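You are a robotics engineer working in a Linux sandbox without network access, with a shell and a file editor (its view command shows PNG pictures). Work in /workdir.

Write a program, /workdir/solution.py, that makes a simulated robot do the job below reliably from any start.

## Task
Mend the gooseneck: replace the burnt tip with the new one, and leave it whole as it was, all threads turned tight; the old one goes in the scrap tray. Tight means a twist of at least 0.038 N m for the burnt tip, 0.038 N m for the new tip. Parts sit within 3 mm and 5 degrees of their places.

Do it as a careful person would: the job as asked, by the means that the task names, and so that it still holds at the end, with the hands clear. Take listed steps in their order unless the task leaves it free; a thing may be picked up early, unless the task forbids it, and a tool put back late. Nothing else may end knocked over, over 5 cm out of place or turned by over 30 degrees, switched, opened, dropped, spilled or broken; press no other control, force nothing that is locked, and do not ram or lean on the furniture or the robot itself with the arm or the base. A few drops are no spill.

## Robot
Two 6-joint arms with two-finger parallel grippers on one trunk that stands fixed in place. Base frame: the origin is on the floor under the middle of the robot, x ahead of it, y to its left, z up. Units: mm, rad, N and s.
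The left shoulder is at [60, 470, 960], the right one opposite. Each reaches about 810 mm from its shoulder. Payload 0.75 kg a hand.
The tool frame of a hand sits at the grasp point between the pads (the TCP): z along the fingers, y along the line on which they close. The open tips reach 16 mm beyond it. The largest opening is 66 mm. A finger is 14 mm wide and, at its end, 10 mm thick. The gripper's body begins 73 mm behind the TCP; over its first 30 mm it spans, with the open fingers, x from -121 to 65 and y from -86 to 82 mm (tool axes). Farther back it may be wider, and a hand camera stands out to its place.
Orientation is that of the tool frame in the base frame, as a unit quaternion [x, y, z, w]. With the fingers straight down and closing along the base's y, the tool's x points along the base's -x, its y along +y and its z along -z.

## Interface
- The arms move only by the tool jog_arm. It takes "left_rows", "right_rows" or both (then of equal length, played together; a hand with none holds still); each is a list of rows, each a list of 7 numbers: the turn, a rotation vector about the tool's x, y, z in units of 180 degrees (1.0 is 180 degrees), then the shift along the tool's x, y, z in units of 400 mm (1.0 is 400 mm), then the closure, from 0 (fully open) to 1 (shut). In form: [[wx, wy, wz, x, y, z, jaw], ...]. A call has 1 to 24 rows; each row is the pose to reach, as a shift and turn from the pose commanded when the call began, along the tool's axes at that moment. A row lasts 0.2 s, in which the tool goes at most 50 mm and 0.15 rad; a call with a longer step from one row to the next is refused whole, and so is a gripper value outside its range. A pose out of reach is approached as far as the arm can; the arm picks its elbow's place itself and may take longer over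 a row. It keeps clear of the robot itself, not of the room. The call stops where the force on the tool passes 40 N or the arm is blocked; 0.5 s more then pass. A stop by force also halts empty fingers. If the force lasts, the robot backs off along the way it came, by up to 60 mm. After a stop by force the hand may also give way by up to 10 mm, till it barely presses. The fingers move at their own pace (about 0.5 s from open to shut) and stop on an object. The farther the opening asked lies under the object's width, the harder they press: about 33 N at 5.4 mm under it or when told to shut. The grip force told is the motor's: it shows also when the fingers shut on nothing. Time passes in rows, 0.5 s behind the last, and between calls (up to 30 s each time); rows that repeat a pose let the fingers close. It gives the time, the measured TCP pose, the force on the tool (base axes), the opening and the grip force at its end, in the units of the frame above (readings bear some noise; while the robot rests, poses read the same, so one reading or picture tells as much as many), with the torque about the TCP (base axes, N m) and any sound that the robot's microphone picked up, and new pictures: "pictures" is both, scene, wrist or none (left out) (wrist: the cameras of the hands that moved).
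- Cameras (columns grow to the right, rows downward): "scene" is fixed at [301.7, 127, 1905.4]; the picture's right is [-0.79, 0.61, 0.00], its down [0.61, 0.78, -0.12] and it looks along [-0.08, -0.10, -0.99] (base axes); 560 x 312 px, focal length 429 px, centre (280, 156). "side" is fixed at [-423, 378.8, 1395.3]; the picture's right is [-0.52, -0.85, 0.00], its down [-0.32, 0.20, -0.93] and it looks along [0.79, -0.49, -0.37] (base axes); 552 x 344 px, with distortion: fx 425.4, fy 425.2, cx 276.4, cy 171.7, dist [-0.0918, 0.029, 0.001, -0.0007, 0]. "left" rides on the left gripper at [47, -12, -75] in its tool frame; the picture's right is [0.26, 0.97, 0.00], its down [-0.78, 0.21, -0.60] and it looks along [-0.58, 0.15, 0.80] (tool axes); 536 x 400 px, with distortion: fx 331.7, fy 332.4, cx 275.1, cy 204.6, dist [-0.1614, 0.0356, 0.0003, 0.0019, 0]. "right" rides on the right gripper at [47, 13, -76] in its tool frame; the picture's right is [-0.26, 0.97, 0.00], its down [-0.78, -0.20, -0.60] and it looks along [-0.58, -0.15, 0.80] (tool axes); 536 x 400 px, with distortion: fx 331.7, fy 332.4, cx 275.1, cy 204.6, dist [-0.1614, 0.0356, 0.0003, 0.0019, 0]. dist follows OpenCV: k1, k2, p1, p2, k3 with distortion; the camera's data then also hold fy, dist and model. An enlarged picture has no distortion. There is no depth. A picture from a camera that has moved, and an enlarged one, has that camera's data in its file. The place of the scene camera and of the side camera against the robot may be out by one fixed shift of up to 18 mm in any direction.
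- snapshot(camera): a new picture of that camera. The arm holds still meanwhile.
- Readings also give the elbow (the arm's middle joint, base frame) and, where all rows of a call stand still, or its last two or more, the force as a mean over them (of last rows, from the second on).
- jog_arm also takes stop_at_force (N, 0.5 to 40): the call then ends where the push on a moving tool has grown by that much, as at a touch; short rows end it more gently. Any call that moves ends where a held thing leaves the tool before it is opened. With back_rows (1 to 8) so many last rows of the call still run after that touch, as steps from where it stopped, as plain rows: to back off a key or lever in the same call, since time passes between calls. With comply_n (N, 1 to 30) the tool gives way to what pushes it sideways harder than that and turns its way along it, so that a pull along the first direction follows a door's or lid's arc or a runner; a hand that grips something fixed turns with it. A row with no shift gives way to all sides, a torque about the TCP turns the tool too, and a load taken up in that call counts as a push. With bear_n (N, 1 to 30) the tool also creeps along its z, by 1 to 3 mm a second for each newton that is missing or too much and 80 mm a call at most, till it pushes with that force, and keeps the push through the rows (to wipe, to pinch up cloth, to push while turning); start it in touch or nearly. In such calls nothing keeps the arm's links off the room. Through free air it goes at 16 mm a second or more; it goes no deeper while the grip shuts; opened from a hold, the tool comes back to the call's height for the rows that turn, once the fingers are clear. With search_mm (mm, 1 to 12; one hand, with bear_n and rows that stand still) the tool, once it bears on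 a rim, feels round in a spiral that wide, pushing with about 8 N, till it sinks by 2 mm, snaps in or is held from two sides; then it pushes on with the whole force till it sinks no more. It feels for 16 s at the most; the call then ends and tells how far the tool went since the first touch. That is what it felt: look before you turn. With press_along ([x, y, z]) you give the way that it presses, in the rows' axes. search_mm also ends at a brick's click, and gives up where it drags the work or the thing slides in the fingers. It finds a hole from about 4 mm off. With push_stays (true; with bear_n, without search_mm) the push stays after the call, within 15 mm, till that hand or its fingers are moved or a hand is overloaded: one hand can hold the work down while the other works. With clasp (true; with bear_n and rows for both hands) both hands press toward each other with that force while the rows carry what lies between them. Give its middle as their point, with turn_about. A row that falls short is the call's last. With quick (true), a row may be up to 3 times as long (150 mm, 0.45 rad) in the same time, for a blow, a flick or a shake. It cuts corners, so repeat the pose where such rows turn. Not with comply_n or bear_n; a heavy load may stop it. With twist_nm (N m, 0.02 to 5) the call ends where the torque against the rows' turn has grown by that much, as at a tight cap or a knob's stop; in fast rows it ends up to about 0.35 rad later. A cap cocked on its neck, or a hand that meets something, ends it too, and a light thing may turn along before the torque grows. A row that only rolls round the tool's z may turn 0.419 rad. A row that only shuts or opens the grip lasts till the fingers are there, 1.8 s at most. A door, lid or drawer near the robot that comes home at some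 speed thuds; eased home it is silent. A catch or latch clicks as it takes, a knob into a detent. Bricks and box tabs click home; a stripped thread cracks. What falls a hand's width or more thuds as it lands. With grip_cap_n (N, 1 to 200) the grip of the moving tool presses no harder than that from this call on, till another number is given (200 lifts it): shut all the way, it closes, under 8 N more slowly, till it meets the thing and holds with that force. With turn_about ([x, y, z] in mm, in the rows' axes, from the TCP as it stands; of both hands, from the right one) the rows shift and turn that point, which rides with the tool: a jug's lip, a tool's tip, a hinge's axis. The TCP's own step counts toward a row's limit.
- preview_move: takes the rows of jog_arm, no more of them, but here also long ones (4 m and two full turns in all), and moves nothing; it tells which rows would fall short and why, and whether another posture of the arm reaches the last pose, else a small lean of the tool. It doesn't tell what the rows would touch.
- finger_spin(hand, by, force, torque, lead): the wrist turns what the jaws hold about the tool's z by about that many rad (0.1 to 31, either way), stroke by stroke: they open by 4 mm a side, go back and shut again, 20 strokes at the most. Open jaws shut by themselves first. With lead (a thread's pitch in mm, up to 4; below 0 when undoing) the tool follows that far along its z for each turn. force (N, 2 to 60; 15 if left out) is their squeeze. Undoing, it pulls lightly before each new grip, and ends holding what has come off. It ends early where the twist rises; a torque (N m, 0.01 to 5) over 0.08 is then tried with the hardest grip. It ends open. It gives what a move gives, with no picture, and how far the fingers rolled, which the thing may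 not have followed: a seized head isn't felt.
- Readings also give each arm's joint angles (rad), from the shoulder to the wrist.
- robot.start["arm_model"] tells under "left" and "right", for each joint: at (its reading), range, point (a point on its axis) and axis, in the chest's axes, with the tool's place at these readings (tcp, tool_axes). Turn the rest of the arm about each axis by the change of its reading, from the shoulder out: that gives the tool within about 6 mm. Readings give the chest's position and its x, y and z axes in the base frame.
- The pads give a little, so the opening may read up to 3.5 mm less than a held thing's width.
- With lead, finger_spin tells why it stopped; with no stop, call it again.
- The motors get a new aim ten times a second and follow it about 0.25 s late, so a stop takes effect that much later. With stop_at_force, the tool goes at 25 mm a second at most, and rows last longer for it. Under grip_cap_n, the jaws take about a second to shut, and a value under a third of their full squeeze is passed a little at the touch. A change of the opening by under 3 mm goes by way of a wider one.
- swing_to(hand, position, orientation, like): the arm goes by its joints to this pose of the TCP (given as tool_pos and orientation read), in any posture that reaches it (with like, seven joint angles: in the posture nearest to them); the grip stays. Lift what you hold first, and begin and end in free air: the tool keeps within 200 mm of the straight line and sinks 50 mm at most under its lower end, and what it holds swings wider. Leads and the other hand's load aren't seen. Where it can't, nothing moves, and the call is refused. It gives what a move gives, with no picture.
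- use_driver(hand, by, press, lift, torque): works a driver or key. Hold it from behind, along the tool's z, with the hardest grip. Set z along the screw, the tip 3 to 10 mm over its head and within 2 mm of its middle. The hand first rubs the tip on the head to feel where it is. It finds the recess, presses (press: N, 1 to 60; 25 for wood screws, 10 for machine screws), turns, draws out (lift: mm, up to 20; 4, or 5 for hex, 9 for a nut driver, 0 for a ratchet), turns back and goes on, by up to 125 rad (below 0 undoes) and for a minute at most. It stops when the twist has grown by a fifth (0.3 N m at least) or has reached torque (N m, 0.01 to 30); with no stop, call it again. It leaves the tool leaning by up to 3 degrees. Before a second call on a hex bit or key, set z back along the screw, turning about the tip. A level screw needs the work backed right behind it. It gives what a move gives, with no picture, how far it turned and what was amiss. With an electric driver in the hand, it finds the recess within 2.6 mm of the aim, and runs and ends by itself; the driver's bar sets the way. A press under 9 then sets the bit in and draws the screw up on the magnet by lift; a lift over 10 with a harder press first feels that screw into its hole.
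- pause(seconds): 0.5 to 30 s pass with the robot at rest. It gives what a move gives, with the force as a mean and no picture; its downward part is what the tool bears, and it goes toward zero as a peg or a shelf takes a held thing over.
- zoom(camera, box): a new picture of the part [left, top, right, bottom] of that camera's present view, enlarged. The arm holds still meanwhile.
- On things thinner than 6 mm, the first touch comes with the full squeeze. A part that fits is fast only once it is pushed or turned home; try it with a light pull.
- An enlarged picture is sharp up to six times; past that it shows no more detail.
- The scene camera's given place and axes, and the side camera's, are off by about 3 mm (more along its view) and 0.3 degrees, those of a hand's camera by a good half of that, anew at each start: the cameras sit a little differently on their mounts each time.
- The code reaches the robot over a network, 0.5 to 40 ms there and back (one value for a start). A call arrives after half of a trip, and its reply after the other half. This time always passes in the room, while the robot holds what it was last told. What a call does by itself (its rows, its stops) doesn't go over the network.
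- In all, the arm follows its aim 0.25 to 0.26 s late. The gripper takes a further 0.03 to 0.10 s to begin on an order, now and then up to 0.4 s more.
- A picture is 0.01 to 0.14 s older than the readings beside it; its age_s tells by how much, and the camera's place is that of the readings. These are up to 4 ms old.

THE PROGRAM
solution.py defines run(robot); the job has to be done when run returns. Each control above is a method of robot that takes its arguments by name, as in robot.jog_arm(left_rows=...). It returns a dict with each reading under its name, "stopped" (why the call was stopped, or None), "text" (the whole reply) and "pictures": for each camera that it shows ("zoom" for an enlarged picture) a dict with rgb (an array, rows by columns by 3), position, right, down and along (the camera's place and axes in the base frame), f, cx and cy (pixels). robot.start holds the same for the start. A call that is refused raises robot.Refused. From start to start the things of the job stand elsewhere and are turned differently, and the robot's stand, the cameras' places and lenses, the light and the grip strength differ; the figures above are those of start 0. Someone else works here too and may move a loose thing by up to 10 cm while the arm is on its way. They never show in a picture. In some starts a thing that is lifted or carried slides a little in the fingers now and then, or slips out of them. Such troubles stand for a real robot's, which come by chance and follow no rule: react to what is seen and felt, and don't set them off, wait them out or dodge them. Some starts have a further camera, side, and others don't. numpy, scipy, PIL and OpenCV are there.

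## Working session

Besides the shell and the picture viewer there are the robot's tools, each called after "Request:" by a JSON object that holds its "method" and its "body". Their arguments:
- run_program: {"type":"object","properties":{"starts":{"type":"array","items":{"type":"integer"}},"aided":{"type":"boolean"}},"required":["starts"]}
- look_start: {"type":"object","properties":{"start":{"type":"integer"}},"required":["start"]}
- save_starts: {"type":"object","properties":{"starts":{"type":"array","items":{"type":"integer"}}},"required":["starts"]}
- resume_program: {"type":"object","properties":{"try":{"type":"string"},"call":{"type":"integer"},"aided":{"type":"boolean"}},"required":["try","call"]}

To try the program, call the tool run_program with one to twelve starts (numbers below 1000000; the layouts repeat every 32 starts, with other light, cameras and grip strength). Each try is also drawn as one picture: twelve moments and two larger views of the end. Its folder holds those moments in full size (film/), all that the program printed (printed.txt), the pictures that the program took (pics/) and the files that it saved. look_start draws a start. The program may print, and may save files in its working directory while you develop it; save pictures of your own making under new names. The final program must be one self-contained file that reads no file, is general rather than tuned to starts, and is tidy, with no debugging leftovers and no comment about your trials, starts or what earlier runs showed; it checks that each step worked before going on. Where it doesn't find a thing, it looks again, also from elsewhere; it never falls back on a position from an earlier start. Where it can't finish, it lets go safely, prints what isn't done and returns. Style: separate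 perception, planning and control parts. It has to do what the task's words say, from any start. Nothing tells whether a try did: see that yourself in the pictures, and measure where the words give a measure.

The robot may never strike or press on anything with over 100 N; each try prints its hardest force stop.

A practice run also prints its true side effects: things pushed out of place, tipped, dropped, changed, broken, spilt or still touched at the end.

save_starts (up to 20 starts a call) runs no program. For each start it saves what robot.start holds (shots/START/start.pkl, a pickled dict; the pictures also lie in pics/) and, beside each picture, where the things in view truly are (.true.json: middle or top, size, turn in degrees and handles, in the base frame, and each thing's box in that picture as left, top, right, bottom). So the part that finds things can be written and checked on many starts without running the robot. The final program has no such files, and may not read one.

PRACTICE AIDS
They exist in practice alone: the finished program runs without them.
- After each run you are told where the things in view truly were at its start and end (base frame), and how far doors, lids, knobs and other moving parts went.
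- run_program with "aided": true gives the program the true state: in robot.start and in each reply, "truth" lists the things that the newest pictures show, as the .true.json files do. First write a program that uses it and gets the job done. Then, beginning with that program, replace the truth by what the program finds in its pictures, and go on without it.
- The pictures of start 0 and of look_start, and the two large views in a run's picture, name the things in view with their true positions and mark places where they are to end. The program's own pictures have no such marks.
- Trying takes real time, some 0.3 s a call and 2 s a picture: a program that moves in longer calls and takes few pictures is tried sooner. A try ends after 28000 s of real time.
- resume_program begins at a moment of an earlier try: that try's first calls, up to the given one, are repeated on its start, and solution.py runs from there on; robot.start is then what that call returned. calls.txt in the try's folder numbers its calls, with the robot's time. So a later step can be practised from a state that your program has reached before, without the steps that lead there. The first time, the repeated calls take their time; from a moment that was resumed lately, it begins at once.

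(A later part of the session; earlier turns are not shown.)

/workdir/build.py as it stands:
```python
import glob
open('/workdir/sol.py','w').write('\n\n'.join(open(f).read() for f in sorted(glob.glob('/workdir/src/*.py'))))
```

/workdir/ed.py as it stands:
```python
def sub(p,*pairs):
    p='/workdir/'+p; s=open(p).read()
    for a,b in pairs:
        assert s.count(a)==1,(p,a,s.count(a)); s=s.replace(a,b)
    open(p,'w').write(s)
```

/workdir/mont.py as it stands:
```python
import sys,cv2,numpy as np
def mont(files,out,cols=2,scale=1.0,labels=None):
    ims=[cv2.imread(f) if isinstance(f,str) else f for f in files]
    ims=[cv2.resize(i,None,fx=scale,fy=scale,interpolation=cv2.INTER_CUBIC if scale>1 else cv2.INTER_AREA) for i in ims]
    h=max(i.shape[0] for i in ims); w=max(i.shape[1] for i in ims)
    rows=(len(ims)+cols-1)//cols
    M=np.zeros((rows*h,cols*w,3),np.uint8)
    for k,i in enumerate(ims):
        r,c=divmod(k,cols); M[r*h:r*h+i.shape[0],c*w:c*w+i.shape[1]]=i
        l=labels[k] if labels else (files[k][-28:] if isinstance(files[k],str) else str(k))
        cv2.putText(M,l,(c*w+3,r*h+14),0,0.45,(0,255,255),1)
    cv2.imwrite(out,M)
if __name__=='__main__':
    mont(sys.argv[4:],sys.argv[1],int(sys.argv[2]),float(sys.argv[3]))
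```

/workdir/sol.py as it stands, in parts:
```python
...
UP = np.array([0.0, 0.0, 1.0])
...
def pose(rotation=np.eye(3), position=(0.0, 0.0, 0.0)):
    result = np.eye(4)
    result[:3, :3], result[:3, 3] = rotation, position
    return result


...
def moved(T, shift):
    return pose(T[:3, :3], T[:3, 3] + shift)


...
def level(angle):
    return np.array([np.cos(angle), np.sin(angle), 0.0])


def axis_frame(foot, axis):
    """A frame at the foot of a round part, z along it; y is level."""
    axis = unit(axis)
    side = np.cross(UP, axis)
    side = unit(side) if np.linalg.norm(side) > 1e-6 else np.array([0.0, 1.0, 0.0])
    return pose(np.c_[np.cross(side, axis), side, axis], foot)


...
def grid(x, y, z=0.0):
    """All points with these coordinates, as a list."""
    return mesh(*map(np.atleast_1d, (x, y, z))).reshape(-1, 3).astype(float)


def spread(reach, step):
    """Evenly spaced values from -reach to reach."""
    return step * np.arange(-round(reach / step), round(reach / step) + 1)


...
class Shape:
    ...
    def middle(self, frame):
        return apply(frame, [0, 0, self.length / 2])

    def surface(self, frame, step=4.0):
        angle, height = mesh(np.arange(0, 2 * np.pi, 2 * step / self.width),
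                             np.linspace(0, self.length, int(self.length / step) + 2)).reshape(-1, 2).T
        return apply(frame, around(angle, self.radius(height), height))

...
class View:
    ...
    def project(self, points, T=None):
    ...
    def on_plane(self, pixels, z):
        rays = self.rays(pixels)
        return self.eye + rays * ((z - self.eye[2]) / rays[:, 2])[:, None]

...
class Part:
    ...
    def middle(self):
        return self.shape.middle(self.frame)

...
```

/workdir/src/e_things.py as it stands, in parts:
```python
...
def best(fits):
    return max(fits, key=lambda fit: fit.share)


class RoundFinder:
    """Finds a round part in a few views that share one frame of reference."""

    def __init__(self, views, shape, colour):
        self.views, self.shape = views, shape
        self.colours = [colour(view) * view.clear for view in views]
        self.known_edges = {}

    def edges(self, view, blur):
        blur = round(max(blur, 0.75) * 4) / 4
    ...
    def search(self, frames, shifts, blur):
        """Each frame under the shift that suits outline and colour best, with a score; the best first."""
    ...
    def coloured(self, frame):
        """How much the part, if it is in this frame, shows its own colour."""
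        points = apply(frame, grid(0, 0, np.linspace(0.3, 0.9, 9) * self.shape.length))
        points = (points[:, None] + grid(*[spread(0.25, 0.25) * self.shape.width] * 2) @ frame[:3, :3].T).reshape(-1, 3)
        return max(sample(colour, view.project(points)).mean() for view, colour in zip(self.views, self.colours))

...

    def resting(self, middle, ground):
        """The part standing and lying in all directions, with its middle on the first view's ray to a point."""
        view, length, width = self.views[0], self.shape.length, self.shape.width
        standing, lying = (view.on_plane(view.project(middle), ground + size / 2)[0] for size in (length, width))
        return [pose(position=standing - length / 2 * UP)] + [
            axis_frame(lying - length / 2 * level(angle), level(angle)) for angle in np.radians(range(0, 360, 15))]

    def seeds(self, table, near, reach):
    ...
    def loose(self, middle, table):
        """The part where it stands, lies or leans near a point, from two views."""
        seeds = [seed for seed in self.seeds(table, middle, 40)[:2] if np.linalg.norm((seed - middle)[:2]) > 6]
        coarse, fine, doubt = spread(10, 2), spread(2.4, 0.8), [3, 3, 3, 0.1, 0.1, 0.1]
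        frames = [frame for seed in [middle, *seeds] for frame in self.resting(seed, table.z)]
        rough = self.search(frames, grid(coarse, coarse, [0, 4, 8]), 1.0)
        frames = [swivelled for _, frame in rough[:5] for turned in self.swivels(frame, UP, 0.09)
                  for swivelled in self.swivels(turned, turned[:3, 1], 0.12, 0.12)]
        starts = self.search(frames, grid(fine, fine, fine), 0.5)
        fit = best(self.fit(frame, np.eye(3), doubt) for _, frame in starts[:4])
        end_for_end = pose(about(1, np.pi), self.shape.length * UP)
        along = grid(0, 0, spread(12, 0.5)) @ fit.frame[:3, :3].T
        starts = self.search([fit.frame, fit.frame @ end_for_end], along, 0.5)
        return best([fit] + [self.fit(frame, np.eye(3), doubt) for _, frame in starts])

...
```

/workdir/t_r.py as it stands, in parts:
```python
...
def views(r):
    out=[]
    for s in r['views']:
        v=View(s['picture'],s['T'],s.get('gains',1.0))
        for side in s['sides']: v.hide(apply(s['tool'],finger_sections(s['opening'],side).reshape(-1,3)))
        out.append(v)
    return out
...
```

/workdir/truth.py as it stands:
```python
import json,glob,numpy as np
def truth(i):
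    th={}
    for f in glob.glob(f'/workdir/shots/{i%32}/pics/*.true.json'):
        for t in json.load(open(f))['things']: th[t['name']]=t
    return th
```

View /workdir/v/m320.png

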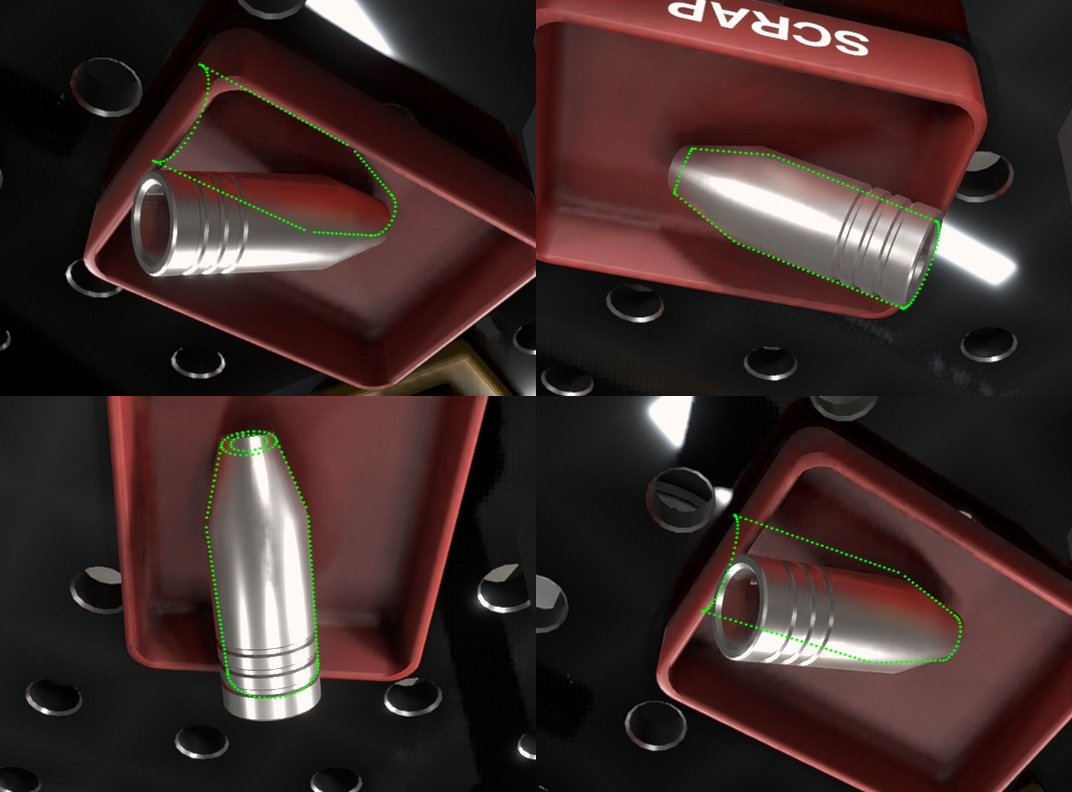

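```bash
cd /workdir; cat src/j_room.py src/l_z_errand.py
```

```text
# ======================================================================================================
# Planning: what stands in the room
# ======================================================================================================

CLUTTER_HEIGHT = 45.0


@dataclass(eq=False)
class Part:
    """A loose or fitted round part, and the frame in which it was last known to be."""
    name: str
    shape: Shape
    colour: Callable
    seat: float                        # height of its foot when fitted
    grip_height: float
    frame: np.ndarray = None
    resting: bool = False              # still in that frame: neither held nor lost

    @property
    def middle(self):
        return self.shape.middle(self.frame)

    @property
    def lift(self):
        """How high the part is lifted from its place."""
        return self.shape.length + 10

    def axis_points(self):
        return apply(self.frame, grid(0, 0, np.linspace(0.1, 1, 6) * self.shape.length))

    def span(self, hold):
        """The part's size between the pads when it has this frame in the tool frame."""
        return self.shape.length if endwise(hold) else self.shape.width

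    def centred(self, hold):
        """A frame in the tool frame, once the flat pads have squared the part up."""
        axis = unit(hold[:3, 2] * ([0, 1, 0] if endwise(hold) else [1, 0, 1]))
        squared = pose(turn(np.cross(hold[:3, 2], axis)) @ hold[:3, :3])
        return moved(squared, self.shape.middle(hold) * [1, 0, 1] - self.shape.middle(squared))


def endwise(hold):
    """Whether the pads press on the two ends of a part that has this frame in the tool frame."""
    return abs(hold[1, 2]) > 0.7


def solid(frame, low, high, rounding=0.0):
    """A box between two corners in a frame, grown by a radius."""
    low, high = np.array(low, float), np.array(high, float)
    return frame @ pose(position=(low + high) / 2), (high - low) / 2, rounding


def rod(frame, start, end, radius):
    length = np.linalg.norm(np.subtract(end, start))
    return solid(frame @ axis_frame(start, np.subtract(end, start)), (0, 0, 0), (0, 0, length), radius)


def gooseneck_solids(frame):
    plate, bolt, clamp = ((-72, -35, 0), (30, 119, 8)), ((-9, -9, 8), (9, 9, 17)), ((-23, 70, 8), (23, 114, 52))
    flange, holder = ((-31, -130, 0), (-1, -66, 3)), ((-31, -113, 0), (-1, -83, 15))
    neck, nut = ((0, 0, 78), (0, 58, 40), 9), ((0, 52, 42), (0, 68, 33), 20)
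    collar, diffuser = ((0, 0, 80), (0, 0, 84), 11.5), ((0, 0, 92), (0, 0, 118), 8.3)
    return ([solid(frame, *box) for box in (plate, bolt, clamp, flange, holder)]
            + [rod(frame, *line) for line in (neck, nut, collar, diffuser)])


def tray_solids(frame):
    x, y = TRAY_SIZE / 2 - 2
    walls = [((-x, -y), (x, -y)), ((-x, y), (x, y)), ((-x, -y), (-x, y)), ((x, -y), (x, y))]
    return ([solid(frame, (*low, 0), (*high, TRAY_HEIGHT - 2), 3.0) for low, high in walls]
            + [solid(frame, (-x, -y, 0), (x, y, TRAY_FLOOR))])


class Obstacles:
    """Distances to the table and to the solids on it."""

    def __init__(self, table, solids):
        self.table = table
        frames, self.halves, self.roundings = (np.array(column) for column in zip(*solids))
        self.axes = frames[:, :3, :3].transpose(1, 0, 2).reshape(3, -1)
        self.offsets = np.einsum("si,sij->sj", frames[:, :3, 3], frames[:, :3, :3])

    def to_solids(self, points):
        beyond = abs((points @ self.axes).reshape(len(points), len(self.halves), 3) - self.offsets) - self.halves
        outside = np.maximum(beyond, 0)
        return (np.sqrt(np.einsum("nsi,nsi->ns", outside, outside)) - self.roundings).min(1)

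    def distance(self, points):
        return np.minimum(self.to_solids(points), points[:, 2] - self.table.z)

    def ground(self, point):
        """Height of what lies under a point."""
        line = point - np.arange(0, point[2] - self.table.z + 1, 0.25)[:, None] * UP
        return line[np.argmax(self.distance(line) <= 0.1), 2]

    def blocks(self, eye, points):
        """The share of the points that are hidden from the eye."""
        sight = points[:, None] + unit(eye - points)[:, None] * np.arange(4.0, 200.0, 4.0)[:, None]
        return (self.to_solids(sight.reshape(-1, 3)).reshape(len(points), -1).min(1) < 1.5).mean()


@dataclass
class Room:
    table: Table
    gooseneck: np.ndarray
    chart: Chart
    parts: list
    tray: np.ndarray = None

    def on_axis(self, height):
        """An upright frame on the axis of nozzle and tip."""
        return moved(self.gooseneck, height * UP)

    def on_neck(self, part, reach=12):
        x, y, z = part.middle - self.gooseneck[:3, 3]
        return np.hypot(x, y) < reach and z > 90

    def seat_is_free(self, part):
        return not any(other.resting and other.seat == part.seat and self.on_neck(other) for other in self.parts)

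    def on_table(self, point):
        """Near the gooseneck or bare parts of the table, and not inside the clutter or the gooseneck's clamp."""
        marks = np.r_[self.chart.bare_squares, [self.gooseneck[:3, 3]]]
        near = np.linalg.norm((marks - point)[:, :2], axis=1).min() < 3.5 * HOLE_PITCH
        return near and self.obstacles(*self.parts).to_solids(np.r_[point[:2], self.table.z + 30][None])[0] > 0

    def taken(self, point):
        """Whether a part is known to rest at a point."""
        return any(part.resting and np.linalg.norm((point - part.middle)[:2]) < 10 for part in self.parts)

    def bedded(self, part, frame):
        """A measured frame made to agree with what the part stands or lies on."""
        if lean_of(frame) < 0.08:
            frame = pose(turn(np.cross(frame[:3, 2], UP)) @ frame[:3, :3], frame[:3, 3])
        gap = part.shape.surface(frame, 2.0)[:, 2].min() - self.obstacles(*self.parts).ground(part.shape.middle(frame))
        return moved(frame, -gap * UP) if abs(gap) < 2.5 else frame

    def in_tray(self, part):
        x, y, z = apply(inverse(self.tray), part.middle)
        return abs(x) < TRAY_SIZE[0] / 2 - 5 and abs(y) < TRAY_SIZE[1] / 2 - 5 and z < TRAY_HEIGHT + 5

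    def obstacles(self, *ignored):
        solids = gooseneck_solids(self.gooseneck) + ([] if self.tray is None else tray_solids(self.tray))
        for frame, size in self.chart.clutter:
            solids.append(solid(frame, (*-size / 2, 0), (*size / 2, CLUTTER_HEIGHT), 4.0))
        for part in self.parts:
            if part.resting and part not in ignored:
                radius = part.shape.width / 2
                solids.append(rod(part.frame, (0, 0, radius / 2), (0, 0, part.shape.length - 0.8 * radius), radius))
        return Obstacles(self.table, solids)

    def free_spots(self, part, shoulders):
        """Other bare places for a part, with a cost that grows where they are cramped, lonely or far away."""
        spots = self.chart.bare_squares
        room = self.obstacles(part).to_solids(spots + 3 * UP)
        neighbours = (np.linalg.norm(spots[:, None] - spots, axis=-1) < 1.5 * HOLE_PITCH).sum(1)
        way = np.linalg.norm(spots - self.gooseneck[:3, 3], axis=1)
        reach = np.max([np.linalg.norm((spots - shoulder)[:, :2], axis=1) for shoulder in shoulders], 0)
        costs = np.maximum(55 - room, 0) / 40 + (9 - neighbours) * 0.04 + way / 400 + np.maximum(reach - 540, 0) / 100
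        elsewhere = np.linalg.norm((spots - part.middle)[:, :2], axis=1) > 12
        return [(costs[k] - costs.min(), spots[k]) for k in np.argsort(costs) if room[k] > 28 and elsewhere[k]]

    def tray_places(self):
        """Frames just over the tray's floor from which a tip, let go, tips over inside it; with costs."""
        places = []
        for lean, azimuth, gap in grid([0.45, 0.8, np.pi / 2], spread(np.pi, np.pi / 8)[1:], [4, 9, 14]):
            foot = (TRAY_FLOOR + gap + 6 * lean) * UP - 13 * level(azimuth)
            axis = np.cos(lean) * UP + np.sin(lean) * level(azimuth)
            places.append((gap / 20, self.tray @ axis_frame(foot, axis)))
        return places
def anywhere(hand, hold):
    """The use that any hold serves."""
    return Stop(0.0, hand.tool, hand.tool, hand.q)


class Errand:
    """Plans how a part gets into the worker's fingers for a use, by way of the table where one grasp does not do.

    A use is a function of a hand and a hold that gives the Stop where the held part is wanted, or None.
    """

    def __init__(self, room, worker, helper, part, use, keep_turn=False, clear_of=()):
        self.room, self.worker, self.helper = room, worker, helper
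        self.part, self.use, self.keep_turn, self.clear_of = part, use, keep_turn, clear_of
        self.known_places = {}

    def with_part(self, part):
        """This errand, or for another part one that gets it out of this one's way."""
        if part is self.part:
            return self
        return Errand(self.room, self.worker, self.helper, part, anywhere, clear_of=[self.part.middle])

    def spots(self, *hands):
        """Bare places within the hands' reach, with costs; the best first."""
        return [(cost, spot) for cost, spot in self.room.free_spots(self.part, [hand.shoulder for hand in hands])
                if all(np.linalg.norm(spot - point) > 150 for point in self.clear_of)]

    def grasp(self, hand, frame, use, **options):
        planner = Planner(hand, self.room, self.part)
        return planner.grasp(replace(self.part, frame=frame), partial(use, hand), **options)

    def stand(self, hand, hold):
        """The use that stands the part where the worker can take it for its own use."""
        def places():
            for cost, spot in self.spots(hand, self.worker)[:24]:
                frame = pose(self.room.gooseneck[:3, :3], spot)
                yield cost, frame, self.grasp(self.worker, frame, self.use)
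        return self.put_down(hand, hold, "standing", places())

    def lay(self, hand, hold):
        """The use that lays the part with its nose toward the worker's shoulder, so that it can be stood up."""
        def places():
            shape = self.part.shape
            for (cost, spot), swerve in product(self.spots(hand, self.worker)[:12], (0.0, -0.6, 0.6)):
                axis = level(np.arctan2(*(self.worker.shoulder - spot)[1::-1]) + swerve)
                frame = axis_frame(spot + (shape.width / 2 + 0.5) * UP - shape.length / 2 * axis, axis)
                yield cost, frame, self.grasp(self.worker, frame, self.stand)
        return self.put_down(hand, hold, "lying", places())

    def leave(self, hand, hold):
        """The use that lets the part go just over a bare place, turned as it is now."""
        frame = hand.tool @ hold
        under = np.r_[self.part.shape.middle(frame)[:2], self.part.shape.surface(frame)[:, 2].min()]
        frames = [(cost + gap / 4, moved(frame, spot - under + gap * UP))
                  for cost, spot in self.spots(hand)[:12] for gap in (0, 6, 14)]
        return Planner(hand, self.room, self.part).place(self.part, hold, frames, keep_turn=True)

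    def put_down(self, hand, hold, posture, places):
        """The best Stop at one of the first few (cost, frame, onward Stop) places that have a way on."""
        key = hand, posture, self.room.tray.tobytes(), self.part.frame.tobytes()
        if key not in self.known_places:
            self.known_places[key] = list(islice((place for place in places if place[2]), 6))
        frames = [(cost + 0.5 * onward.cost + gap / 2, moved(frame, gap * UP))
                  for cost, frame, onward in self.known_places[key] for gap in (0, 3)]
        return Planner(hand, self.room, self.part).place(self.part, hold, frames)

    def way_down(self, hand):
        """The best use that the grasp allows for getting the held part on the table."""
        return next((use for use in (self.stand, self.lay) if use(hand, hand.hold)), self.leave)

    def best_grasp(self):
        """The hand and the grasp that serve the use, or else bring the part a step nearer to it; or None."""
        frame, hands = self.part.frame, (self.worker, self.helper)
        stop = self.grasp(self.worker, frame, self.use, keep_turn=self.keep_turn)
        if stop:
            return self.worker, stop
        for use, styles in ((self.stand, PLAIN_GRASP), (self.lay, PLAIN_GRASP), (self.lay, CRAMPED_GRASPS)):
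            options = [(hand, self.grasp(hand, frame, use, styles=styles)) for hand in hands]
            options = [(hand, stop) for hand, stop in options if stop]
            if options:
                return min(options, key=lambda option: option[1].cost + 0.5 * (option[0] is self.helper))
        return None

    def is_blocked_by(self, other):
        if other is self.part or not other.resting or self.room.on_neck(other) or self.room.in_tray(other):
            return False
        room = replace(self.room, parts=[part for part in self.room.parts if part is not other])
        return Errand(room, self.worker, self.helper, self.part, self.use, self.keep_turn).best_grasp() is not None

    def next_grasp(self):
        """The part to take next, which is this one unless another blocks it, with the hand and the grasp."""
        for part in chain([self.part], filter(self.is_blocked_by, self.room.parts)):
            choice = self.with_part(part).best_grasp()
            if choice:
                return part, *choice
        raise Trouble(f"the {self.part.name} lies where it cannot be grasped")
```

```bash
cd /workdir; cat t_meas.py; cat t_rec.py | head -40; ls -la runs/*/rec.pkl | awk '{print $5,$9}' | tail -42 | tr '\n' ' '; grep -n "def axis_frame" -A8 src/a_geometry.py; grep -n "TRAY_SIZE =\|TRAY_SIZE,\|^NOZZLE\|^TIP" src/*.py; grep -n "def surface" -B2 -A12 src/a_shapes.py
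```

```text
from t_r import *
pat=sys.argv[1] if len(sys.argv)>1 else '0[2-9]*'
for kind in sys.argv[2:] or ('measure','confirm','neck'):
  for r in recs(kind,pat):
    shape,col,_,seat=KIND[r['part']]; vs=views(r); t0=time.time(); finder=RoundFinder(vs,shape,col)
    if kind=='measure': f=finder.loose(r['middle'],r['table'])
    elif kind=='confirm': f=finder.nearby(r['frame'])
    else:
        G=r['G'].copy(); G[2,3]=r['table'].z; f=finder.upright(moved(G,seat*UP),r['reach'],[0] if r['reach']>5 else np.arange(-1,.4*shape.length,1.5))
    F=f.frame
    for k,v in enumerate(vs): draw(v,shape,[F],r['name']+'_%d'%k)
    e=shape.middle(F)-r['true'] if r['true'] is not None else np.full(3,99.)
    cs=[RoundFinder(vs,shape,c).coloured(F) for c in (steel,soot,copper)]
    print(kind[:4],r['name'],r['part'][:3],'q%.2f'%f.share,'col %.2f %.2f %.2f'%tuple(cs),e,'tilt %.0f/%s'%(np.degrees(lean_of(F)),r['tilt']), '<<<' if np.linalg.norm(e)>2.5 else '')
  print('t %.1f'%(time.time()-t0))
from sol import *
import pickle,glob
np.set_printoptions(precision=1,suppress=True,linewidth=200)
D=[]
for k,f in enumerate(sorted(glob.glob('runs/018_*/rec.pkl'))):
    for r in pickle.load(open(f,'rb')): r['k']=k; D.append(r)
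g=np.array([r['goal'] for r in D]); hd=np.array([r['heading'] for r in D]); mv=np.array([r['goal']-r['q0'] for r in D]); K=np.array([r['k'] for r in D])
off=np.array([r['q']-r['goal']+r['sag']-r['heading']*r['slack'] for r in D])*1e3   # = sag - heading*slack
for j in range(6):
    ok=(abs(mv[:,j])>0.012)
    if j in(3,): ok=abs(mv[:,j])>0.005
    F={0:[],1:[np.sin(g[:,1]+0.2),np.sin(g[:,1]+g[:,2])],2:[np.sin(g[:,1]+g[:,2]),np.sin(g[:,1]+g[:,2]+g[:,4])],3:[np.sin(g[:,5])],4:[np.sin(g[:,1]+g[:,2]+g[:,4]),np.cos(g[:,5])],5:[]}[j]
    X=np.c_[np.ones(len(g)),-hd[:,j],*F]
    c=np.linalg.lstsq(X[ok],off[ok,j],rcond=None)[0]; res=off[:,j]-X@c
    print('j',j,'coef',c,'rms',res[ok].std().round(1),'n',ok.sum())
    print('   per-run mean',np.array([res[ok&(K==k)].mean() for k in range(8)]),'slack dev',np.array([-(res*hd[:,j])[ok&(K==k)].mean() for k in range(8)]))
    for lo,hi in((0.0,0.005),(0.005,.012),(.012,.03),(.03,.08),(.08,9)):
        m=(abs(mv[:,j])>lo)&(abs(mv[:,j])<=hi)
        if m.sum(): print('   ',lo,hi,m.sum(),'lag %.1f sd %.1f'%(-(res*hd[:,j])[m].mean()+c[1],(res*hd[:,j])[m].std()),end=';')
    print()
19792264 runs/026_start187/rec.pkl 22351255 runs/026_start195/rec.pkl 22354630 runs/026_start197/rec.pkl 23631940 runs/026_start199/rec.pkl 19798330 runs/026_start205/rec.pkl 20429676 runs/026_start211/rec.pkl 19159573 runs/026_start212/rec.pkl 21073903 runs/026_start213/rec.pkl 14045401 runs/026_start215/rec.pkl 18520062 runs/026_start216/rec.pkl 17876331 runs/026_start218/rec.pkl 7662453 runs/026_start222/rec.pkl 20434250 runs/027_start199/rec.pkl 19797268 runs/027_start211/rec.pkl 21072963 runs/027_start215/rec.pkl 18516917 runs/027_start218/rec.pkl 24906322 runs/027_start222/rec.pkl 25539727 runs/027_start224/rec.pkl 24267916 runs/027_start225/rec.pkl 31925484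 runs/027_start227/rec.pkl 15322369 runs/027_start231/rec.pkl 22351517 runs/027_start232/rec.pkl 15957797 runs/031_start263/rec.pkl 15966744 runs/037_start200/rec.pkl 14690460 runs/037_start207/rec.pkl 16605422 runs/037_start222/rec.pkl 14689521 runs/037_start279/rec.pkl 14689627 runs/037_start280/rec.pkl 16604686 runs/037_start281/rec.pkl 14690251 runs/037_start282/rec.pkl 14686127 runs/037_start283/rec.pkl 16602719 runs/039_start285/rec.pkl 22353634 runs/039_start287/rec.pkl 17243873 runs/039_start288/rec.pkl 14690320 runs/043_start200/rec.pkl 16604651 runs/043_start281/rec.pkl 16601934 runs/043_start285/rec.pkl 17245217 runs/043_start287/rec.pkl 14689400 runs/043_start288/rec.pkl 19161464 runs/043_start317/rec.pkl 22985913 runs/043_start319/rec.pkl 95700493 runs/043_start320/rec.pkl 78:def axis_frame(foot, axis):
79-    """A frame at the foot of a round part, z along it; y is level."""
80-    axis = unit(axis)
81-    side = np.cross(UP, axis)
82-    side = unit(side) if np.linalg.norm(side) > 1e-6 else np.array([0.0, 1.0, 0.0])
83-    return pose(np.c_[np.cross(side, axis), side, axis], foot)
84-
85-
86-def lean_of(frame):
src/a_shapes.py:51:TIP = Shape((0, 2.0, 2.1, 8.1, 8.2, 29.1, 35.9, 36.3), (3, 3, 3.85, 3.85, 5.2, 5.2, 3.05, 2.4),
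src/a_shapes.py:53:NOZZLE = Shape((0, 46, 65.1), (12, 12, 6.1), ((0.4, 12), (65.1, 6.1), (65.1, 4.05)))
src/a_shapes.py:58:NOZZLE_SEAT, TIP_SEAT, SOCKET_TOP, THREAD = 92.3, 118.2, 126.2, 4.5
src/a_shapes.py:59:TRAY_SIZE, TRAY_HEIGHT, TRAY_FLOOR = np.array([100.0, 75.0]), 24.0, 4.0
src/e_things.py:86:    return find_box(view, red(view), np.r_[near[:2], table.z], reach, TRAY_SIZE, TRAY_HEIGHT, 0.5)
20-        return apply(frame, [0, 0, self.length / 2])
21-
22:    def surface(self, frame, step=4.0):
23-        angle, height = mesh(np.arange(0, 2 * np.pi, 2 * step / self.width),
24-                             np.linspace(0, self.length, int(self.length / step) + 2)).reshape(-1, 2).T
25-        return apply(frame, around(angle, self.radius(height), height))
26-
27-    def outline(self, frame, eye):
28-        """Points and tangents of the edges that are seen from the eye."""
29-        eye, step = apply(inverse(frame), eye), self.length / 48
30-        height = np.arange(step / 2, self.length, step)
31-        radius = self.radius(height)
32-        slope = (self.radius(height + 0.01) - self.radius(height - 0.01)) / 0.02
33-        cosine = (radius + slope * (eye[2] - height)) / max(np.hypot(*eye[:2]), 1e-6)
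34-        height, radius, slope, cosine = (a[abs(cosine) < 1] for a in (height, radius, slope, cosine))
```

```bash
cd /workdir; grep -B7 -A9 'PRINT Mishap' runs/043_start317/trace.txt | cut -c1-170; echo; grep -B9 -A12 'PRINT Mishap' runs/043_start319/trace.txt | cut -c1-170
```

```text
 25  47.4 == take_nozzle_off real 116
 25  47.4 pick left nozzle [ 0.   0.  92.3] ax[ 0.   0.  57.3] lean 10 cost 1.6 [-1.1  0.6  0.6 -0.   1.7  0. ]
 29  72.4 look l True (0, 0) [ 0.2 -0.3 -0.8] z201
 30  72.4 confirm True 0.95/0.64 [ 0.1 -0.2  0. ]
 36  80.3 settle 3 [ 0.1 -0.2  1.4] F [ 1.5 -2.9  1.2]
 37  81.3 shut nozzle 23.7 hold [ 5.8 -0.  36.9] [-10.1   0.  -56.4]
 41  85.0 hold q 0.84/0.37 [ 7.  -0.3 48.1] [ -7.4   0.1 -56.8] foot [ 0.1 -0.1 95.1]
 41  85.0 PRINT Mishap in taking the nozzle off: the nozzle did not come off.
 43  88.6 release [-0.1  0.3 94.5] ax[-0.5  0.9 57.3] F [ 2.2 -3.6 -1.4]
 48  94.8 look l True (0, 0) [1.2 0.2 0.1] z234
 53 101.0 neck nozzle True 0.86/0.76 [ 0.1 -0.2 94.7] ax[-0.3  0.8 57.3]
 53 101.0 pick left nozzle [ 0.1 -0.2 94.7] ax[-0.3  0.8 57.3] lean 11 cost 1.3 [-1.1  0.6  0.7 -0.   1.7  0. ]
 57 125.2 look l True (0, 0) [-1.3 -0.2  2.6] z204
 58 125.2 confirm True 0.96/0.68 [ 0.1 -0.   0. ]
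 61 128.9 look l True (0, 0) [-0.3  0.1 -1.7] z133
 64 133.0 settle 3 [-0.1 -0.3  0.3] F [ 1.8 -3.3  0.3]
 65 133.9 shut nozzle 23.5 hold [ 5.5 -0.  35.8] [-10.    0.  -56.4]

123 199.1 == scrap_burnt_tip real 287
127 208.1 look r True (0, 0) [-0.4  0.  -0.7] z71
128 208.1 hold q 0.78/0.74 [-3.9 -0.  29.2] [  2.   -0.9 -57.3] foot [-41.2 241.1  53. ]
131 211.9 look r True (0, 0) [-0.7 -0.1 -0.4] z76
132 211.9 hold q 0.76/0.89 [-3.7 -0.1 29. ] [  2.   -0.7 -57.3] foot [-44.1 238.   57.2]
134 216.9 release [-43.3 236.    9.9] ax[-12.2 -38.8  40.4] F [-0.2 -1.   0.4]
139 223.2 look r True (0, 0) [-1.4  0.4  0.9] z72
143 229.3 look r True (0, 0) [ 1.  -0.9  0.2] z106
148 238.5 measure burnt tip [-45.4 224.8   9. ] False 0.54/0.94 False
148 238.5 PRINT Mishap in scrapping the burnt tip: the burnt tip is not seen in the tray.
163 264.9 look r True (0, 0) [ 0.1  0.1 -0.7] z105
168 273.2 measure burnt tip [-60.2 221.1   5.2] False 0.52/0.99 False
172 288.4 look l True (0, 0) [ 7.4 -5.2  3.3] z264
175 296.1 look l True (0, 0) [ 3.  -2.1 -0.2] z124
179 302.2 look l True (0, 0) [-0.7 -1.5  0.2] z101
185 316.5 look l True (0, 0) [ 0.  -0.7 -0.2] z105
186 316.5 measure burnt tip [ 10.8 371.9  18.1] False 0.12/0.00 False
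193 330.1 look l True (0, 0) [ 0.1  0.8 -0.6] z105
194 330.1 measure burnt tip [-63.1 212.2   5.2] True 0.69/0.86 [-53.6 235.4   9.2] ax[-22.6 -52.7   0. ]
194 330.1 == screw_new_tip_in real 463
194 330.1 pick right new tip [-42.5   9.9   8. ] ax[-0.  -0.  57.3] lean 15 cost 0.5 [ 1.1  0.4  1.5 -0.2  1.1  1. ]
201 354.4 look r True (0, 0) [ 0.5  0.  -0.5] z80
```

```bash
cd /workdir; python3 - <<'E'
from ed import sub
sub('src/e_things.py',
('''    def resting(self, middle, ground):
        """The part standing and lying in all directions, with its middle on the first view's ray to a point."""
        view, length, width = self.views[0], self.shape.length, self.shape.width
        standing, lying = (view.on_plane(view.project(middle), ground + size / 2)[0] for size in (length, width))
        return [pose(position=standing - length / 2 * UP)] + [
            axis_frame(lying - length / 2 * level(angle), level(angle)) for angle in np.radians(range(0, 360, 15))]
''','''    def resting(self, middle, ground, axes=FREE_AXES):
        """Frames along the axes that touch the ground and have their middle on the first view's ray to a point."""
        view, frames = self.views[0], []
        for axis in axes:
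            frame = axis_frame(-self.shape.length / 2 * axis, axis)
            height = ground - self.shape.surface(frame)[:, 2].min()
            frames.append(moved(frame, view.on_plane(view.project(middle), height)[0]))
        return frames
'''),
('''        """The part where it stands, lies or leans near a point, from two views."""
        seeds = [seed for seed in self.seeds(table, middle, 40)[:2] if np.linalg.norm((seed - middle)[:2]) > 6]
        coarse, fine, doubt = spread(10, 2), spread(2.4, 0.8), [3, 3, 3, 0.1, 0.1, 0.1]
        frames = [frame for seed in [middle, *seeds] for frame in self.resting(seed, table.z)]
        rough = self.search(frames, grid(coarse, coarse, [0, 4, 8]), 1.0)
''','''        """The part where it stands or lies near a point, or else is propped on something; from two views."""
        seeds = [seed for seed in self.seeds(table, middle, 40)[:2] if np.linalg.norm((seed - middle)[:2]) > 6]
        fit = self.closest([frame for seed in [middle, *seeds] for frame in self.resting(seed, table.z)])
        if fit.share > 0.7 or self.coloured(fit.frame) < 0.2:
            return fit
        return best([fit, self.closest(self.resting(self.shape.middle(fit.frame), table.z, PROPPED_AXES))])

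    def closest(self, frames):
        """The best fit that starts from rough guesses."""
        coarse, fine, doubt = spread(10, 2), spread(2.4, 0.8), [3, 3, 3, 0.1, 0.1, 0.1]
        rough = self.search(frames, grid(coarse, coarse, [0, 4, 8]), 1.0)
'''),
('''class RoundFinder:
''','''HEADINGS = [level(angle) for angle in np.radians(range(0, 360, 15))]
FREE_AXES = [UP, *HEADINGS]        # of a part that stands or lies on flat ground
PROPPED_AXES = [np.cos(slope) * heading + np.sin(slope) * UP
                for slope in np.radians([-62, -44, -29, -15, 15, 29, 44, 62]) for heading in HEADINGS]


class RoundFinder:
'''))
E
python3 build.py; cat t_r.py; sed -n '/^@dataclass/,/^HEADINGS/p' src/e_things.py | tail -20
```

```text
from sol import *
import pickle,glob,mont,time,sys
np.set_printoptions(precision=1,suppress=True,linewidth=200)
from truth import truth
KIND={'nozzle':(NOZZLE,steel,'push-on nozzle',NOZZLE_SEAT),'burnt tip':(TIP,soot,'burnt tip',TIP_SEAT),'new tip':(TIP,copper,'new tip',TIP_SEAT)}
def views(r):
    out=[]
    for s in r['views']:
        v=View(s['picture'],s['T'],s.get('gains',1.0))
        for side in s['sides']: v.hide(apply(s['tool'],finger_sections(s['opening'],side).reshape(-1,3)))
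        out.append(v)
    return out
def recs(kind,pat='0[2-9]*'):
    for p in sorted(glob.glob(f'runs/{pat}/rec.pkl')):
        R=pickle.load(open(p,'rb')); st=int(p.split('start')[1].split('/')[0]); G0=np.array(truth(st%32)['push-on nozzle']['centre'][:2])
        Gs=[r['G'] for r in R if r['kind']!='neck'] or [R[-1]['G']]
        for r in R:
            if r['kind']!=kind: continue
            r['name']='%d_%d'%(st,r['call']); r['off']=np.r_[Gs[-1][:2,3]-G0,r['table'].z-850]
            t=r['truth'].get(KIND[r['part']][2]); r['true']=None if t is None else np.array(t['centre'])+r['off']; r['tilt']=t and t['tilt']
            yield r
def draw(v,shape,Fs,name):
    im=v.rgb[...,::-1].astype(np.uint8).copy(); im[...,0][v.clear<.5]=110
    for F,col in zip(Fs,((0,255,0),(255,0,255))):
        if F is None: continue
        for p in v.project(shape.outline(F,v.eye)[0]): cv2.circle(im,(int(p[0]*16),int(p[1]*16)),14,col,-1,cv2.LINE_AA,4)
    cv2.imwrite(f'v/r/{name}.jpg',im)
@dataclass
class Fit:
    frame: np.ndarray
    share: float                       # of the outline on which edges were found


def best(fits):
    return max(fits, key=lambda fit: fit.share)


HEADINGS = [level(angle) for angle in np.radians(range(0, 360, 15))]
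```

```bash
cd /workdir; mkdir -p v/r; rm -f v/r/*; sed -i "s/print(kind\[:4\],r\['name'\]/print('%.1fs'%(time.time()-t0),kind[:4],r['name']/" t_meas.py; timeout 560 python3 t_meas.py '043_start320' measure | head -34
```

```text
(no output)
```

```bash
cd /workdir; timeout 150 python3 -u t_meas.py '043_start320' measure | head -34
```

```text
6.2s meas 320_25 new q0.87 col 0.00 0.01 0.94 [ 0.  -0.4  0.2] tilt 0/0 
6.9s meas 320_68 noz q0.55 col 0.83 0.24 0.00 [ 3.3 -4.7 -4.4] tilt 117/114 <<<
6.4s meas 320_68 noz q0.87 col 0.56 0.19 0.00 [-0.1  0.1 -0.4] tilt 114/114 
8.0s meas 320_81 noz q0.44 col 0.81 0.04 0.00 [ 1.1  2.9 -1.9] tilt 118/114 <<<
7.7s meas 320_81 noz q0.92 col 0.76 0.20 0.00 [ 0.2 -0.2 -0.3] tilt 114/114 
3.3s meas 320_93 noz q0.32 col 0.18 0.25 0.00 [  -3.1 -125.6  -12.7] tilt 90/114 <<<
3.7s meas 320_93 noz q0.39 col 0.15 0.03 0.00 [-35.1 -50.3  -3.8] tilt 90/114 <<<
6.8s meas 320_106 noz q0.88 col 0.87 0.03 0.00 [-0.   0.  -0.5] tilt 114/114 
7.0s meas 320_106 noz q0.87 col 0.82 0.04 0.00 [ 0.1 -0.1 -0.4] tilt 114/114 
3.5s meas 320_119 noz q0.28 col 0.00 0.01 0.00 [ 25.2 -71.8   0.1] tilt 99/114 <<<
2.7s meas 320_119 noz q0.33 col 0.04 0.03 0.00 [ 18.1 -73.2  -4.4] tilt 92/114 <<<
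7.6s meas 320_143 noz q0.20 col 0.95 0.00 0.00 [393.9 -40.3  -6.4] tilt 82/114 <<<
7.3s meas 320_143 noz q0.26 col 1.00 0.00 0.00 [369.3 -42.3   6.3] tilt 128/114 <<<
5.8s meas 320_156 noz q0.37 col 0.48 0.09 0.00 [ -13.9 -123.2    7.9] tilt 149/114 <<<
2.5s meas 320_156 noz q0.24 col 0.03 0.16 0.03 [  -1.9 -132.9   -9.6] tilt 95/114 <<<
2.9s meas 320_171 noz q0.32 col 0.03 0.00 0.00 [ 134.5 -391.   -15. ] tilt 90/114 <<<
3.2s meas 320_171 noz q0.33 col 0.01 0.00 0.00 [ 160.7 -391.4  -15.6] tilt 91/114 <<<
8.2s meas 320_188 noz q0.27 col 0.83 0.00 0.00 [ 118.9 -439.9  -11.7] tilt 91/114 <<<
7.4s meas 320_188 noz q0.26 col 1.00 0.00 0.00 [  98.8 -432.8  -13.1] tilt 86/114 <<<
3.2s meas 320_209 noz q0.28 col 0.04 0.06 0.00 [ 162.  -101.8   -7.1] tilt 82/114 <<<
3.8s meas 320_209 noz q0.17 col 0.17 0.01 0.00 [ 124.7 -113.3   -1.7] tilt 90/114 <<<
7.4s meas 320_221 noz q0.16 col 0.15 0.00 0.00 [ 75.4 -60.9  -2.9] tilt 119/114 <<<
2.3s meas 320_221 noz q0.19 col 0.02 0.01 0.00 [ 27.8 -86.3 -13.2] tilt 90/114 <<<
6.9s meas 320_237 noz q0.77 col 0.84 0.08 0.00 [ 0.   0.2 -0.8] tilt 113/114 
7.6s meas 320_237 noz q0.88 col 0.83 0.01 0.00 [-0.1  0.  -0.7] tilt 114/114 
7.8s meas 320_261 noz q0.29 col 0.99 0.00 0.00 [  23.7 -490.3   -4.3] tilt 140/114 <<<
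```

```bash
cd /workdir; python3 - <<'E'
from ed import sub
sub('src/e_things.py',
('''        return best([fit, self.closest(self.resting(self.shape.middle(fit.frame), table.z, PROPPED_AXES))])
''','''        propped = self.closest(self.resting(self.shape.middle(fit.frame), table.z, PROPPED_AXES))
        return best([fit, propped, self.closest([moved(propped.frame, -4 * UP)])])
'''))
E
python3 build.py; (timeout 80 python3 -u t_meas.py '043_start320' measure | head -9) & timeout 100 python3 -u t_meas.py '043_start319' measure; wait; python3 mont.py v/m319.png 2 1 v/r/319_148_0.jpg v/r/319_148_1.jpg v/r/319_168_0.jpg v/r/319_168_1.jpg
```

```text
4.9s meas 319_26 new q0.76 col 0.01 0.00 0.96 [ 0.5  0.8 -0. ] tilt 1/0 
8.3s meas 319_148 bur q0.45 col 0.03 0.90 0.01 [ 0.2  0.2 -0.8] tilt 90/90 
8.9s meas 319_148 bur q0.55 col 0.02 0.94 0.01 [ 0.1  0.9 -1.1] tilt 90/90 
7.2s meas 319_168 bur q0.69 col 0.01 0.93 0.01 [ 0.2  0.8 -0.7] tilt 90/90 
8.1s meas 319_168 bur q0.60 col 0.01 0.89 0.01 [ 0.3  0.4 -0.5] tilt 90/90 
2.9s meas 319_186 bur q0.11 col 0.13 0.00 0.00 [ 74.6 159.5   5.9] tilt 94/90 <<<
2.5s meas 319_186 bur q0.12 col 0.08 0.00 0.00 [ 57.3 166.9   0.6] tilt 98/90 <<<
9.1s meas 319_194 bur q0.70 col 0.22 0.85 0.00 [ 0.2  0.6 -0. ] tilt 90/90 
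t 9.1
4.6s meas 320_25 new q0.87 col 0.00 0.01 0.94 [ 0.  -0.4  0.2] tilt 0/0 
9.3s meas 320_68 noz q0.92 col 0.82 0.18 0.00 [-0.  -0.1 -0.5] tilt 114/114 
8.6s meas 320_68 noz q0.87 col 0.56 0.19 0.00 [-0.1  0.1 -0.4] tilt 114/114 
8.5s meas 320_81 noz q0.88 col 0.76 0.03 0.00 [ 0.1  0.  -0.5] tilt 114/114 
9.7s meas 320_81 noz q0.92 col 0.76 0.20 0.00 [ 0.2 -0.2 -0.3] tilt 114/114 
3.0s meas 320_93 noz q0.32 col 0.18 0.25 0.00 [  -3.1 -125.6  -12.7] tilt 90/114 <<<
2.5s meas 320_93 noz q0.39 col 0.15 0.03 0.00 [-35.1 -50.3  -3.8] tilt 90/114 <<<
7.2s meas 320_106 noz q0.88 col 0.87 0.03 0.00 [-0.   0.  -0.5] tilt 114/114 
9.4s meas 320_106 noz q0.87 col 0.82 0.04 0.00 [ 0.1 -0.1 -0.4] tilt 114/114 Traceback (most recent call last):
  File "/workdir/t_meas.py", line 14, in <module>
    print('%.1fs'%(time.time()-t0),kind[:4],r['name'],r['part'][:3],'q%.2f'%f.share,'col %.2f %.2f %.2f'%tuple(cs),e,'tilt %.0f/%s'%(np.degrees(lean_of(F)),r['tilt']), '<<<' if np.linalg.norm(e)>2.5 else '')
    ~~~~~^^^^^^^^^^^^^^^^^^^^^^^^^^^^^^^^^^^^^^^^^^^^^^^^^^^^^^^^^^^^^^^^^^^^^^^^^^^^^^^^^^^^^^^^^^^^^^^^^^^^^^^^^^^^^^^^^^^^^^^^^^^^^^^^^^^^^^^^^^^^^^^^^^^^^^^^^^^^^^^^^^^^^^^^^^^^^^^^^^^^^^^^^^^^^^^^^^^^^^
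BrokenPipeError: [Errno 32] Broken pipe
```

View /workdir/v/m319.png

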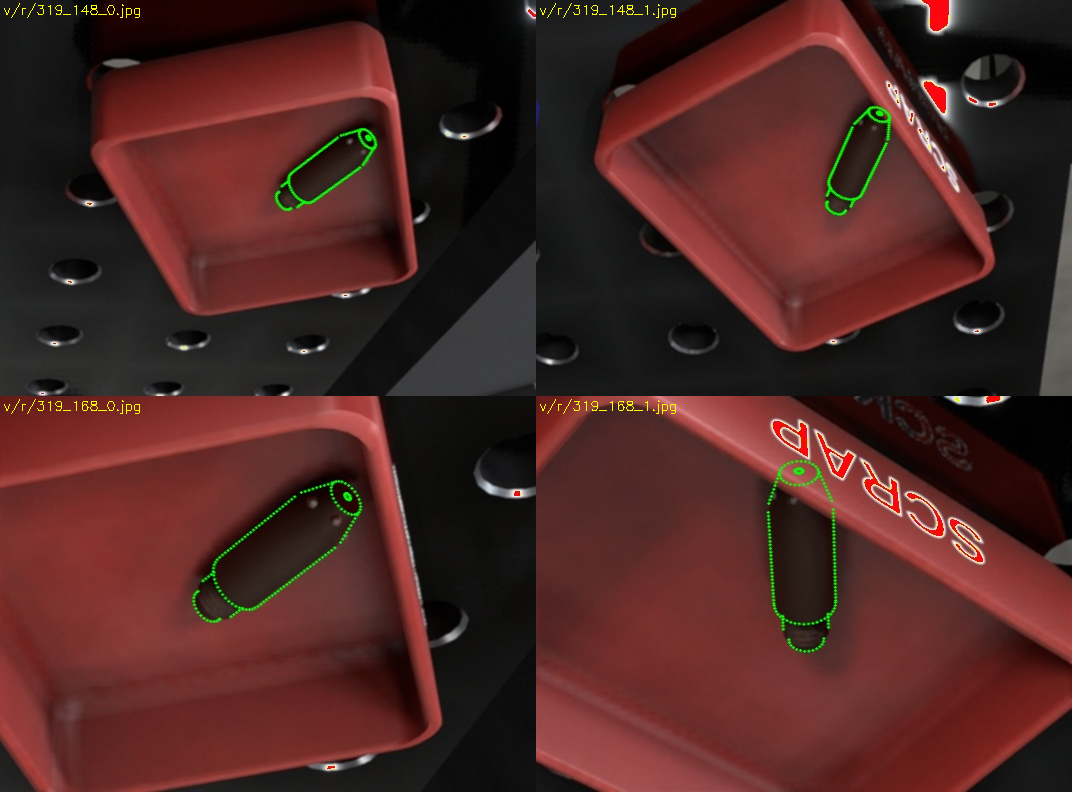

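```bash
cd /workdir; for f in runs/0{19,20,21,22,23,24,25,26,30,31,36,37,38,39,43}_*/printed.txt; do [ -f $f ] && echo "$(dirname $f | cut -c6-) $(tr '\n' '|' < $f | sed 's/the commanded pose is now the measured one//g; s/Mishap in //g; s/ arm was stopped: stopped in row [0-9]* ([a-z]* hand)//g' | cut -c1-260)"; done > /tmp/all.txt; wc -l /tmp/all.txt; grep -E "left the tool|slipped|crooked|come off|moved" /tmp/all.txt
```

```text
124 /tmp/all.txt
020_start74 Trying again, since the right: the held thing left the tool; .|Trying again, since the new tip's thread does not take.|Trying again, since the new tip's thread does not take.|Trying again, since the new tip sits crooked in the fingers.|Trying again, since the 
020_start81 Trying again, since the burnt tip is not seen in the tray.|Trying again, since the new tip has been moved.|Stopped, since the new tip lies where it cannot be grasped. Not done: screwing the new tip in, putting the nozzle on.|
020_start89 Trying again, since the nozzle has been moved.|Trying again, since the right: the held thing left the tool; .|Trying again, since the new tip has been moved.|Stopped, since the nozzle lies where it cannot be grasped. Not done: putting the nozzle on.|
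022_start102 screwing the new tip in: the right: the held thing left the tool; .|The gooseneck is mended.|
022_start107 screwing the new tip in: the new tip has been moved.|screwing the new tip in: the new tip cannot be put down as it sits in the fingers.|screwing the new tip in: the new tip cannot be put down as it sits in the fingers.|screwing the new tip in: the new tip cann
022_start117 putting the nozzle on: the nozzle has been moved.|The gooseneck is mended.|
025_start186 screwing the new tip in: the new tip slipped out of the fingers.|putting the nozzle on: the nozzle slipped out of the fingers.|The gooseneck is mended.|
025_start187 taking the nozzle off: the nozzle slipped out of the fingers.|taking the nozzle off: the right arm was stopped: it fell short.|taking the nozzle off: the right arm was stopped: it fell short.|taking the nozzle off: the right arm was stopped: it fell short.|tak
025_start188 taking the nozzle off: the nozzle slipped out of the fingers.|putting the nozzle on: the nozzle slipped out of the fingers.|The gooseneck is mended.|
025_start193 scrapping the burnt tip: the burnt tip slipped out of the fingers.|putting the nozzle on: the nozzle slipped out of the fingers.|The gooseneck is mended.|
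025_start195 taking the nozzle off: the nozzle slipped out of the fingers.|screwing the new tip in: the new tip slipped out of the fingers.|Giving up screwing the new tip in: there is no clear way for the arm.|Not done: screwing the new tip in, putting the nozzle on.|
025_start197 taking the nozzle off: the nozzle slipped out of the fingers.|Giving up taking the nozzle off: the nozzle is nowhere to be seen.|Not done: taking the nozzle off, unscrewing the burnt tip, scrapping the burnt tip, screwing the new tip in, putting the nozzle on.
025_start199 scrapping the burnt tip: the burnt tip slipped out of the fingers.|Giving up scrapping the burnt tip: the burnt tip is nowhere to be seen.|screwing the new tip in: the new tip slipped out of the fingers.|Not done: scrapping the burnt tip.|
025_start200 scrapping the burnt tip: the burnt tip slipped out of the fingers.|screwing the new tip in: the new tip sits crooked in the fingers.|putting the nozzle on: the nozzle slipped out of the fingers.|The gooseneck is mended.|
025_start201 taking the nozzle off: the nozzle slipped out of the fingers.|taking the nozzle off: the left arm was stopped: it fell short.|taking the nozzle off: the left arm was stopped: it fell short.|taking the nozzle off: the left arm was stopped: it fell short.|Giving
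025_start205 scrapping the burnt tip: the burnt tip slipped out of the fingers.|Giving up scrapping the burnt tip: the burnt tip lies where it cannot be grasped.|putting the nozzle on: the nozzle slipped out of the fingers.|putting the nozzle on: the nozzle has been moved.
025_start207 taking the nozzle off: the nozzle slipped out of the fingers.|putting the nozzle on: the nozzle slipped out of the fingers.|The gooseneck is mended.|
025_start211 taking the nozzle off: the nozzle slipped out of the fingers.|Giving up taking the nozzle off: the nozzle is nowhere to be seen.|Not done: taking the nozzle off, unscrewing the burnt tip, scrapping the burnt tip, screwing the new tip in, putting the nozzle on.
026_start187 taking the nozzle off: the nozzle slipped out of the fingers.|putting the nozzle on: the nozzle slipped out of the fingers.|Giving up putting the nozzle on: reshape() takes exactly 1 argument (0 given).|Not done: putting the nozzle on.|
026_start195 taking the nozzle off: the nozzle slipped out of the fingers.|screwing the new tip in: the new tip slipped out of the fingers.|The gooseneck is mended.|
026_start197 taking the nozzle off: the nozzle slipped out of the fingers.|putting the nozzle on: the nozzle slipped out of the fingers.|putting the nozzle on: the nozzle has been moved.|The gooseneck is mended.|
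026_start199 scrapping the burnt tip: the burnt tip slipped out of the fingers.|Giving up scrapping the burnt tip: the burnt tip lies where it cannot be grasped.|screwing the new tip in: the new tip slipped out of the fingers.|screwing the new tip in: the new tip has been 
026_start205 taking the nozzle off: the nozzle slipped out of the fingers.|putting the nozzle on: the nozzle has been moved.|putting the nozzle on: the nozzle slipped out of the fingers.|The gooseneck is mended.|
026_start211 taking the nozzle off: the nozzle slipped out of the fingers.|taking the nozzle off: the right: the held thing left the tool; .|screwing the new tip in: the new tip's thread does not take.|screwing the new tip in: the right: the held thing left the tool; .|Giv
026_start212 taking the nozzle off: the nozzle slipped out of the fingers.|putting the nozzle on: the nozzle slipped out of the fingers.|The gooseneck is mended.|
026_start213 taking the nozzle off: the nozzle slipped out of the fingers.|screwing the new tip in: the new tip slipped out of the fingers.|The gooseneck is mended.|
026_start215 taking the nozzle off: the nozzle slipped out of the fingers.|scrapping the burnt tip: the burnt tip slipped out of the fingers.|Giving up scrapping the burnt tip: the burnt tip lies where it cannot be grasped.|Giving up putting the nozzle on: the nozzle lies 
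026_start216 scrapping the burnt tip: the burnt tip slipped out of the fingers.|putting the nozzle on: the nozzle has been moved.|putting the nozzle on: the nozzle slipped out of the fingers.|The gooseneck is mended.|
026_start218 taking the nozzle off: the nozzle slipped out of the fingers.|putting the nozzle on: the nozzle slipped out of the fingers.|Giving up putting the nozzle on: OpenCV(4.12.0) /io/opencv/modules/imgproc/src/drawing.cpp:2404: error: (-215:Assertion failed) points.c
026_start222 taking the nozzle off: the nozzle slipped out of the fingers.|Giving up screwing the new tip in: the new tip lies where it cannot be grasped.|Not done: screwing the new tip in, putting the nozzle on.|
036_start272 putting the nozzle on: the nozzle has been moved.|The gooseneck is mended.|
038_start287 screwing the new tip in: the new tip sits crooked in the fingers.|The gooseneck is mended.|
039_start287 taking the nozzle off: the right: the held thing left the tool; .|The gooseneck is mended.|
043_start317 taking the nozzle off: the nozzle did not come off.|The gooseneck is mended.|
043_start320 taking the nozzle off: the left: the held thing left the tool; .|^^^^^^^^^^^^^^^^^^^^^^^^^^^^^^^^^^^^^^^^^^^^^^^^^^^^^^^^|  File "/workdir/sol.py", line 1526, in follow|    self.send(aims + ([aims[-1], aims[-1], aims[-1] - lead] if rest else []))|    ~~~~~~~~~
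```

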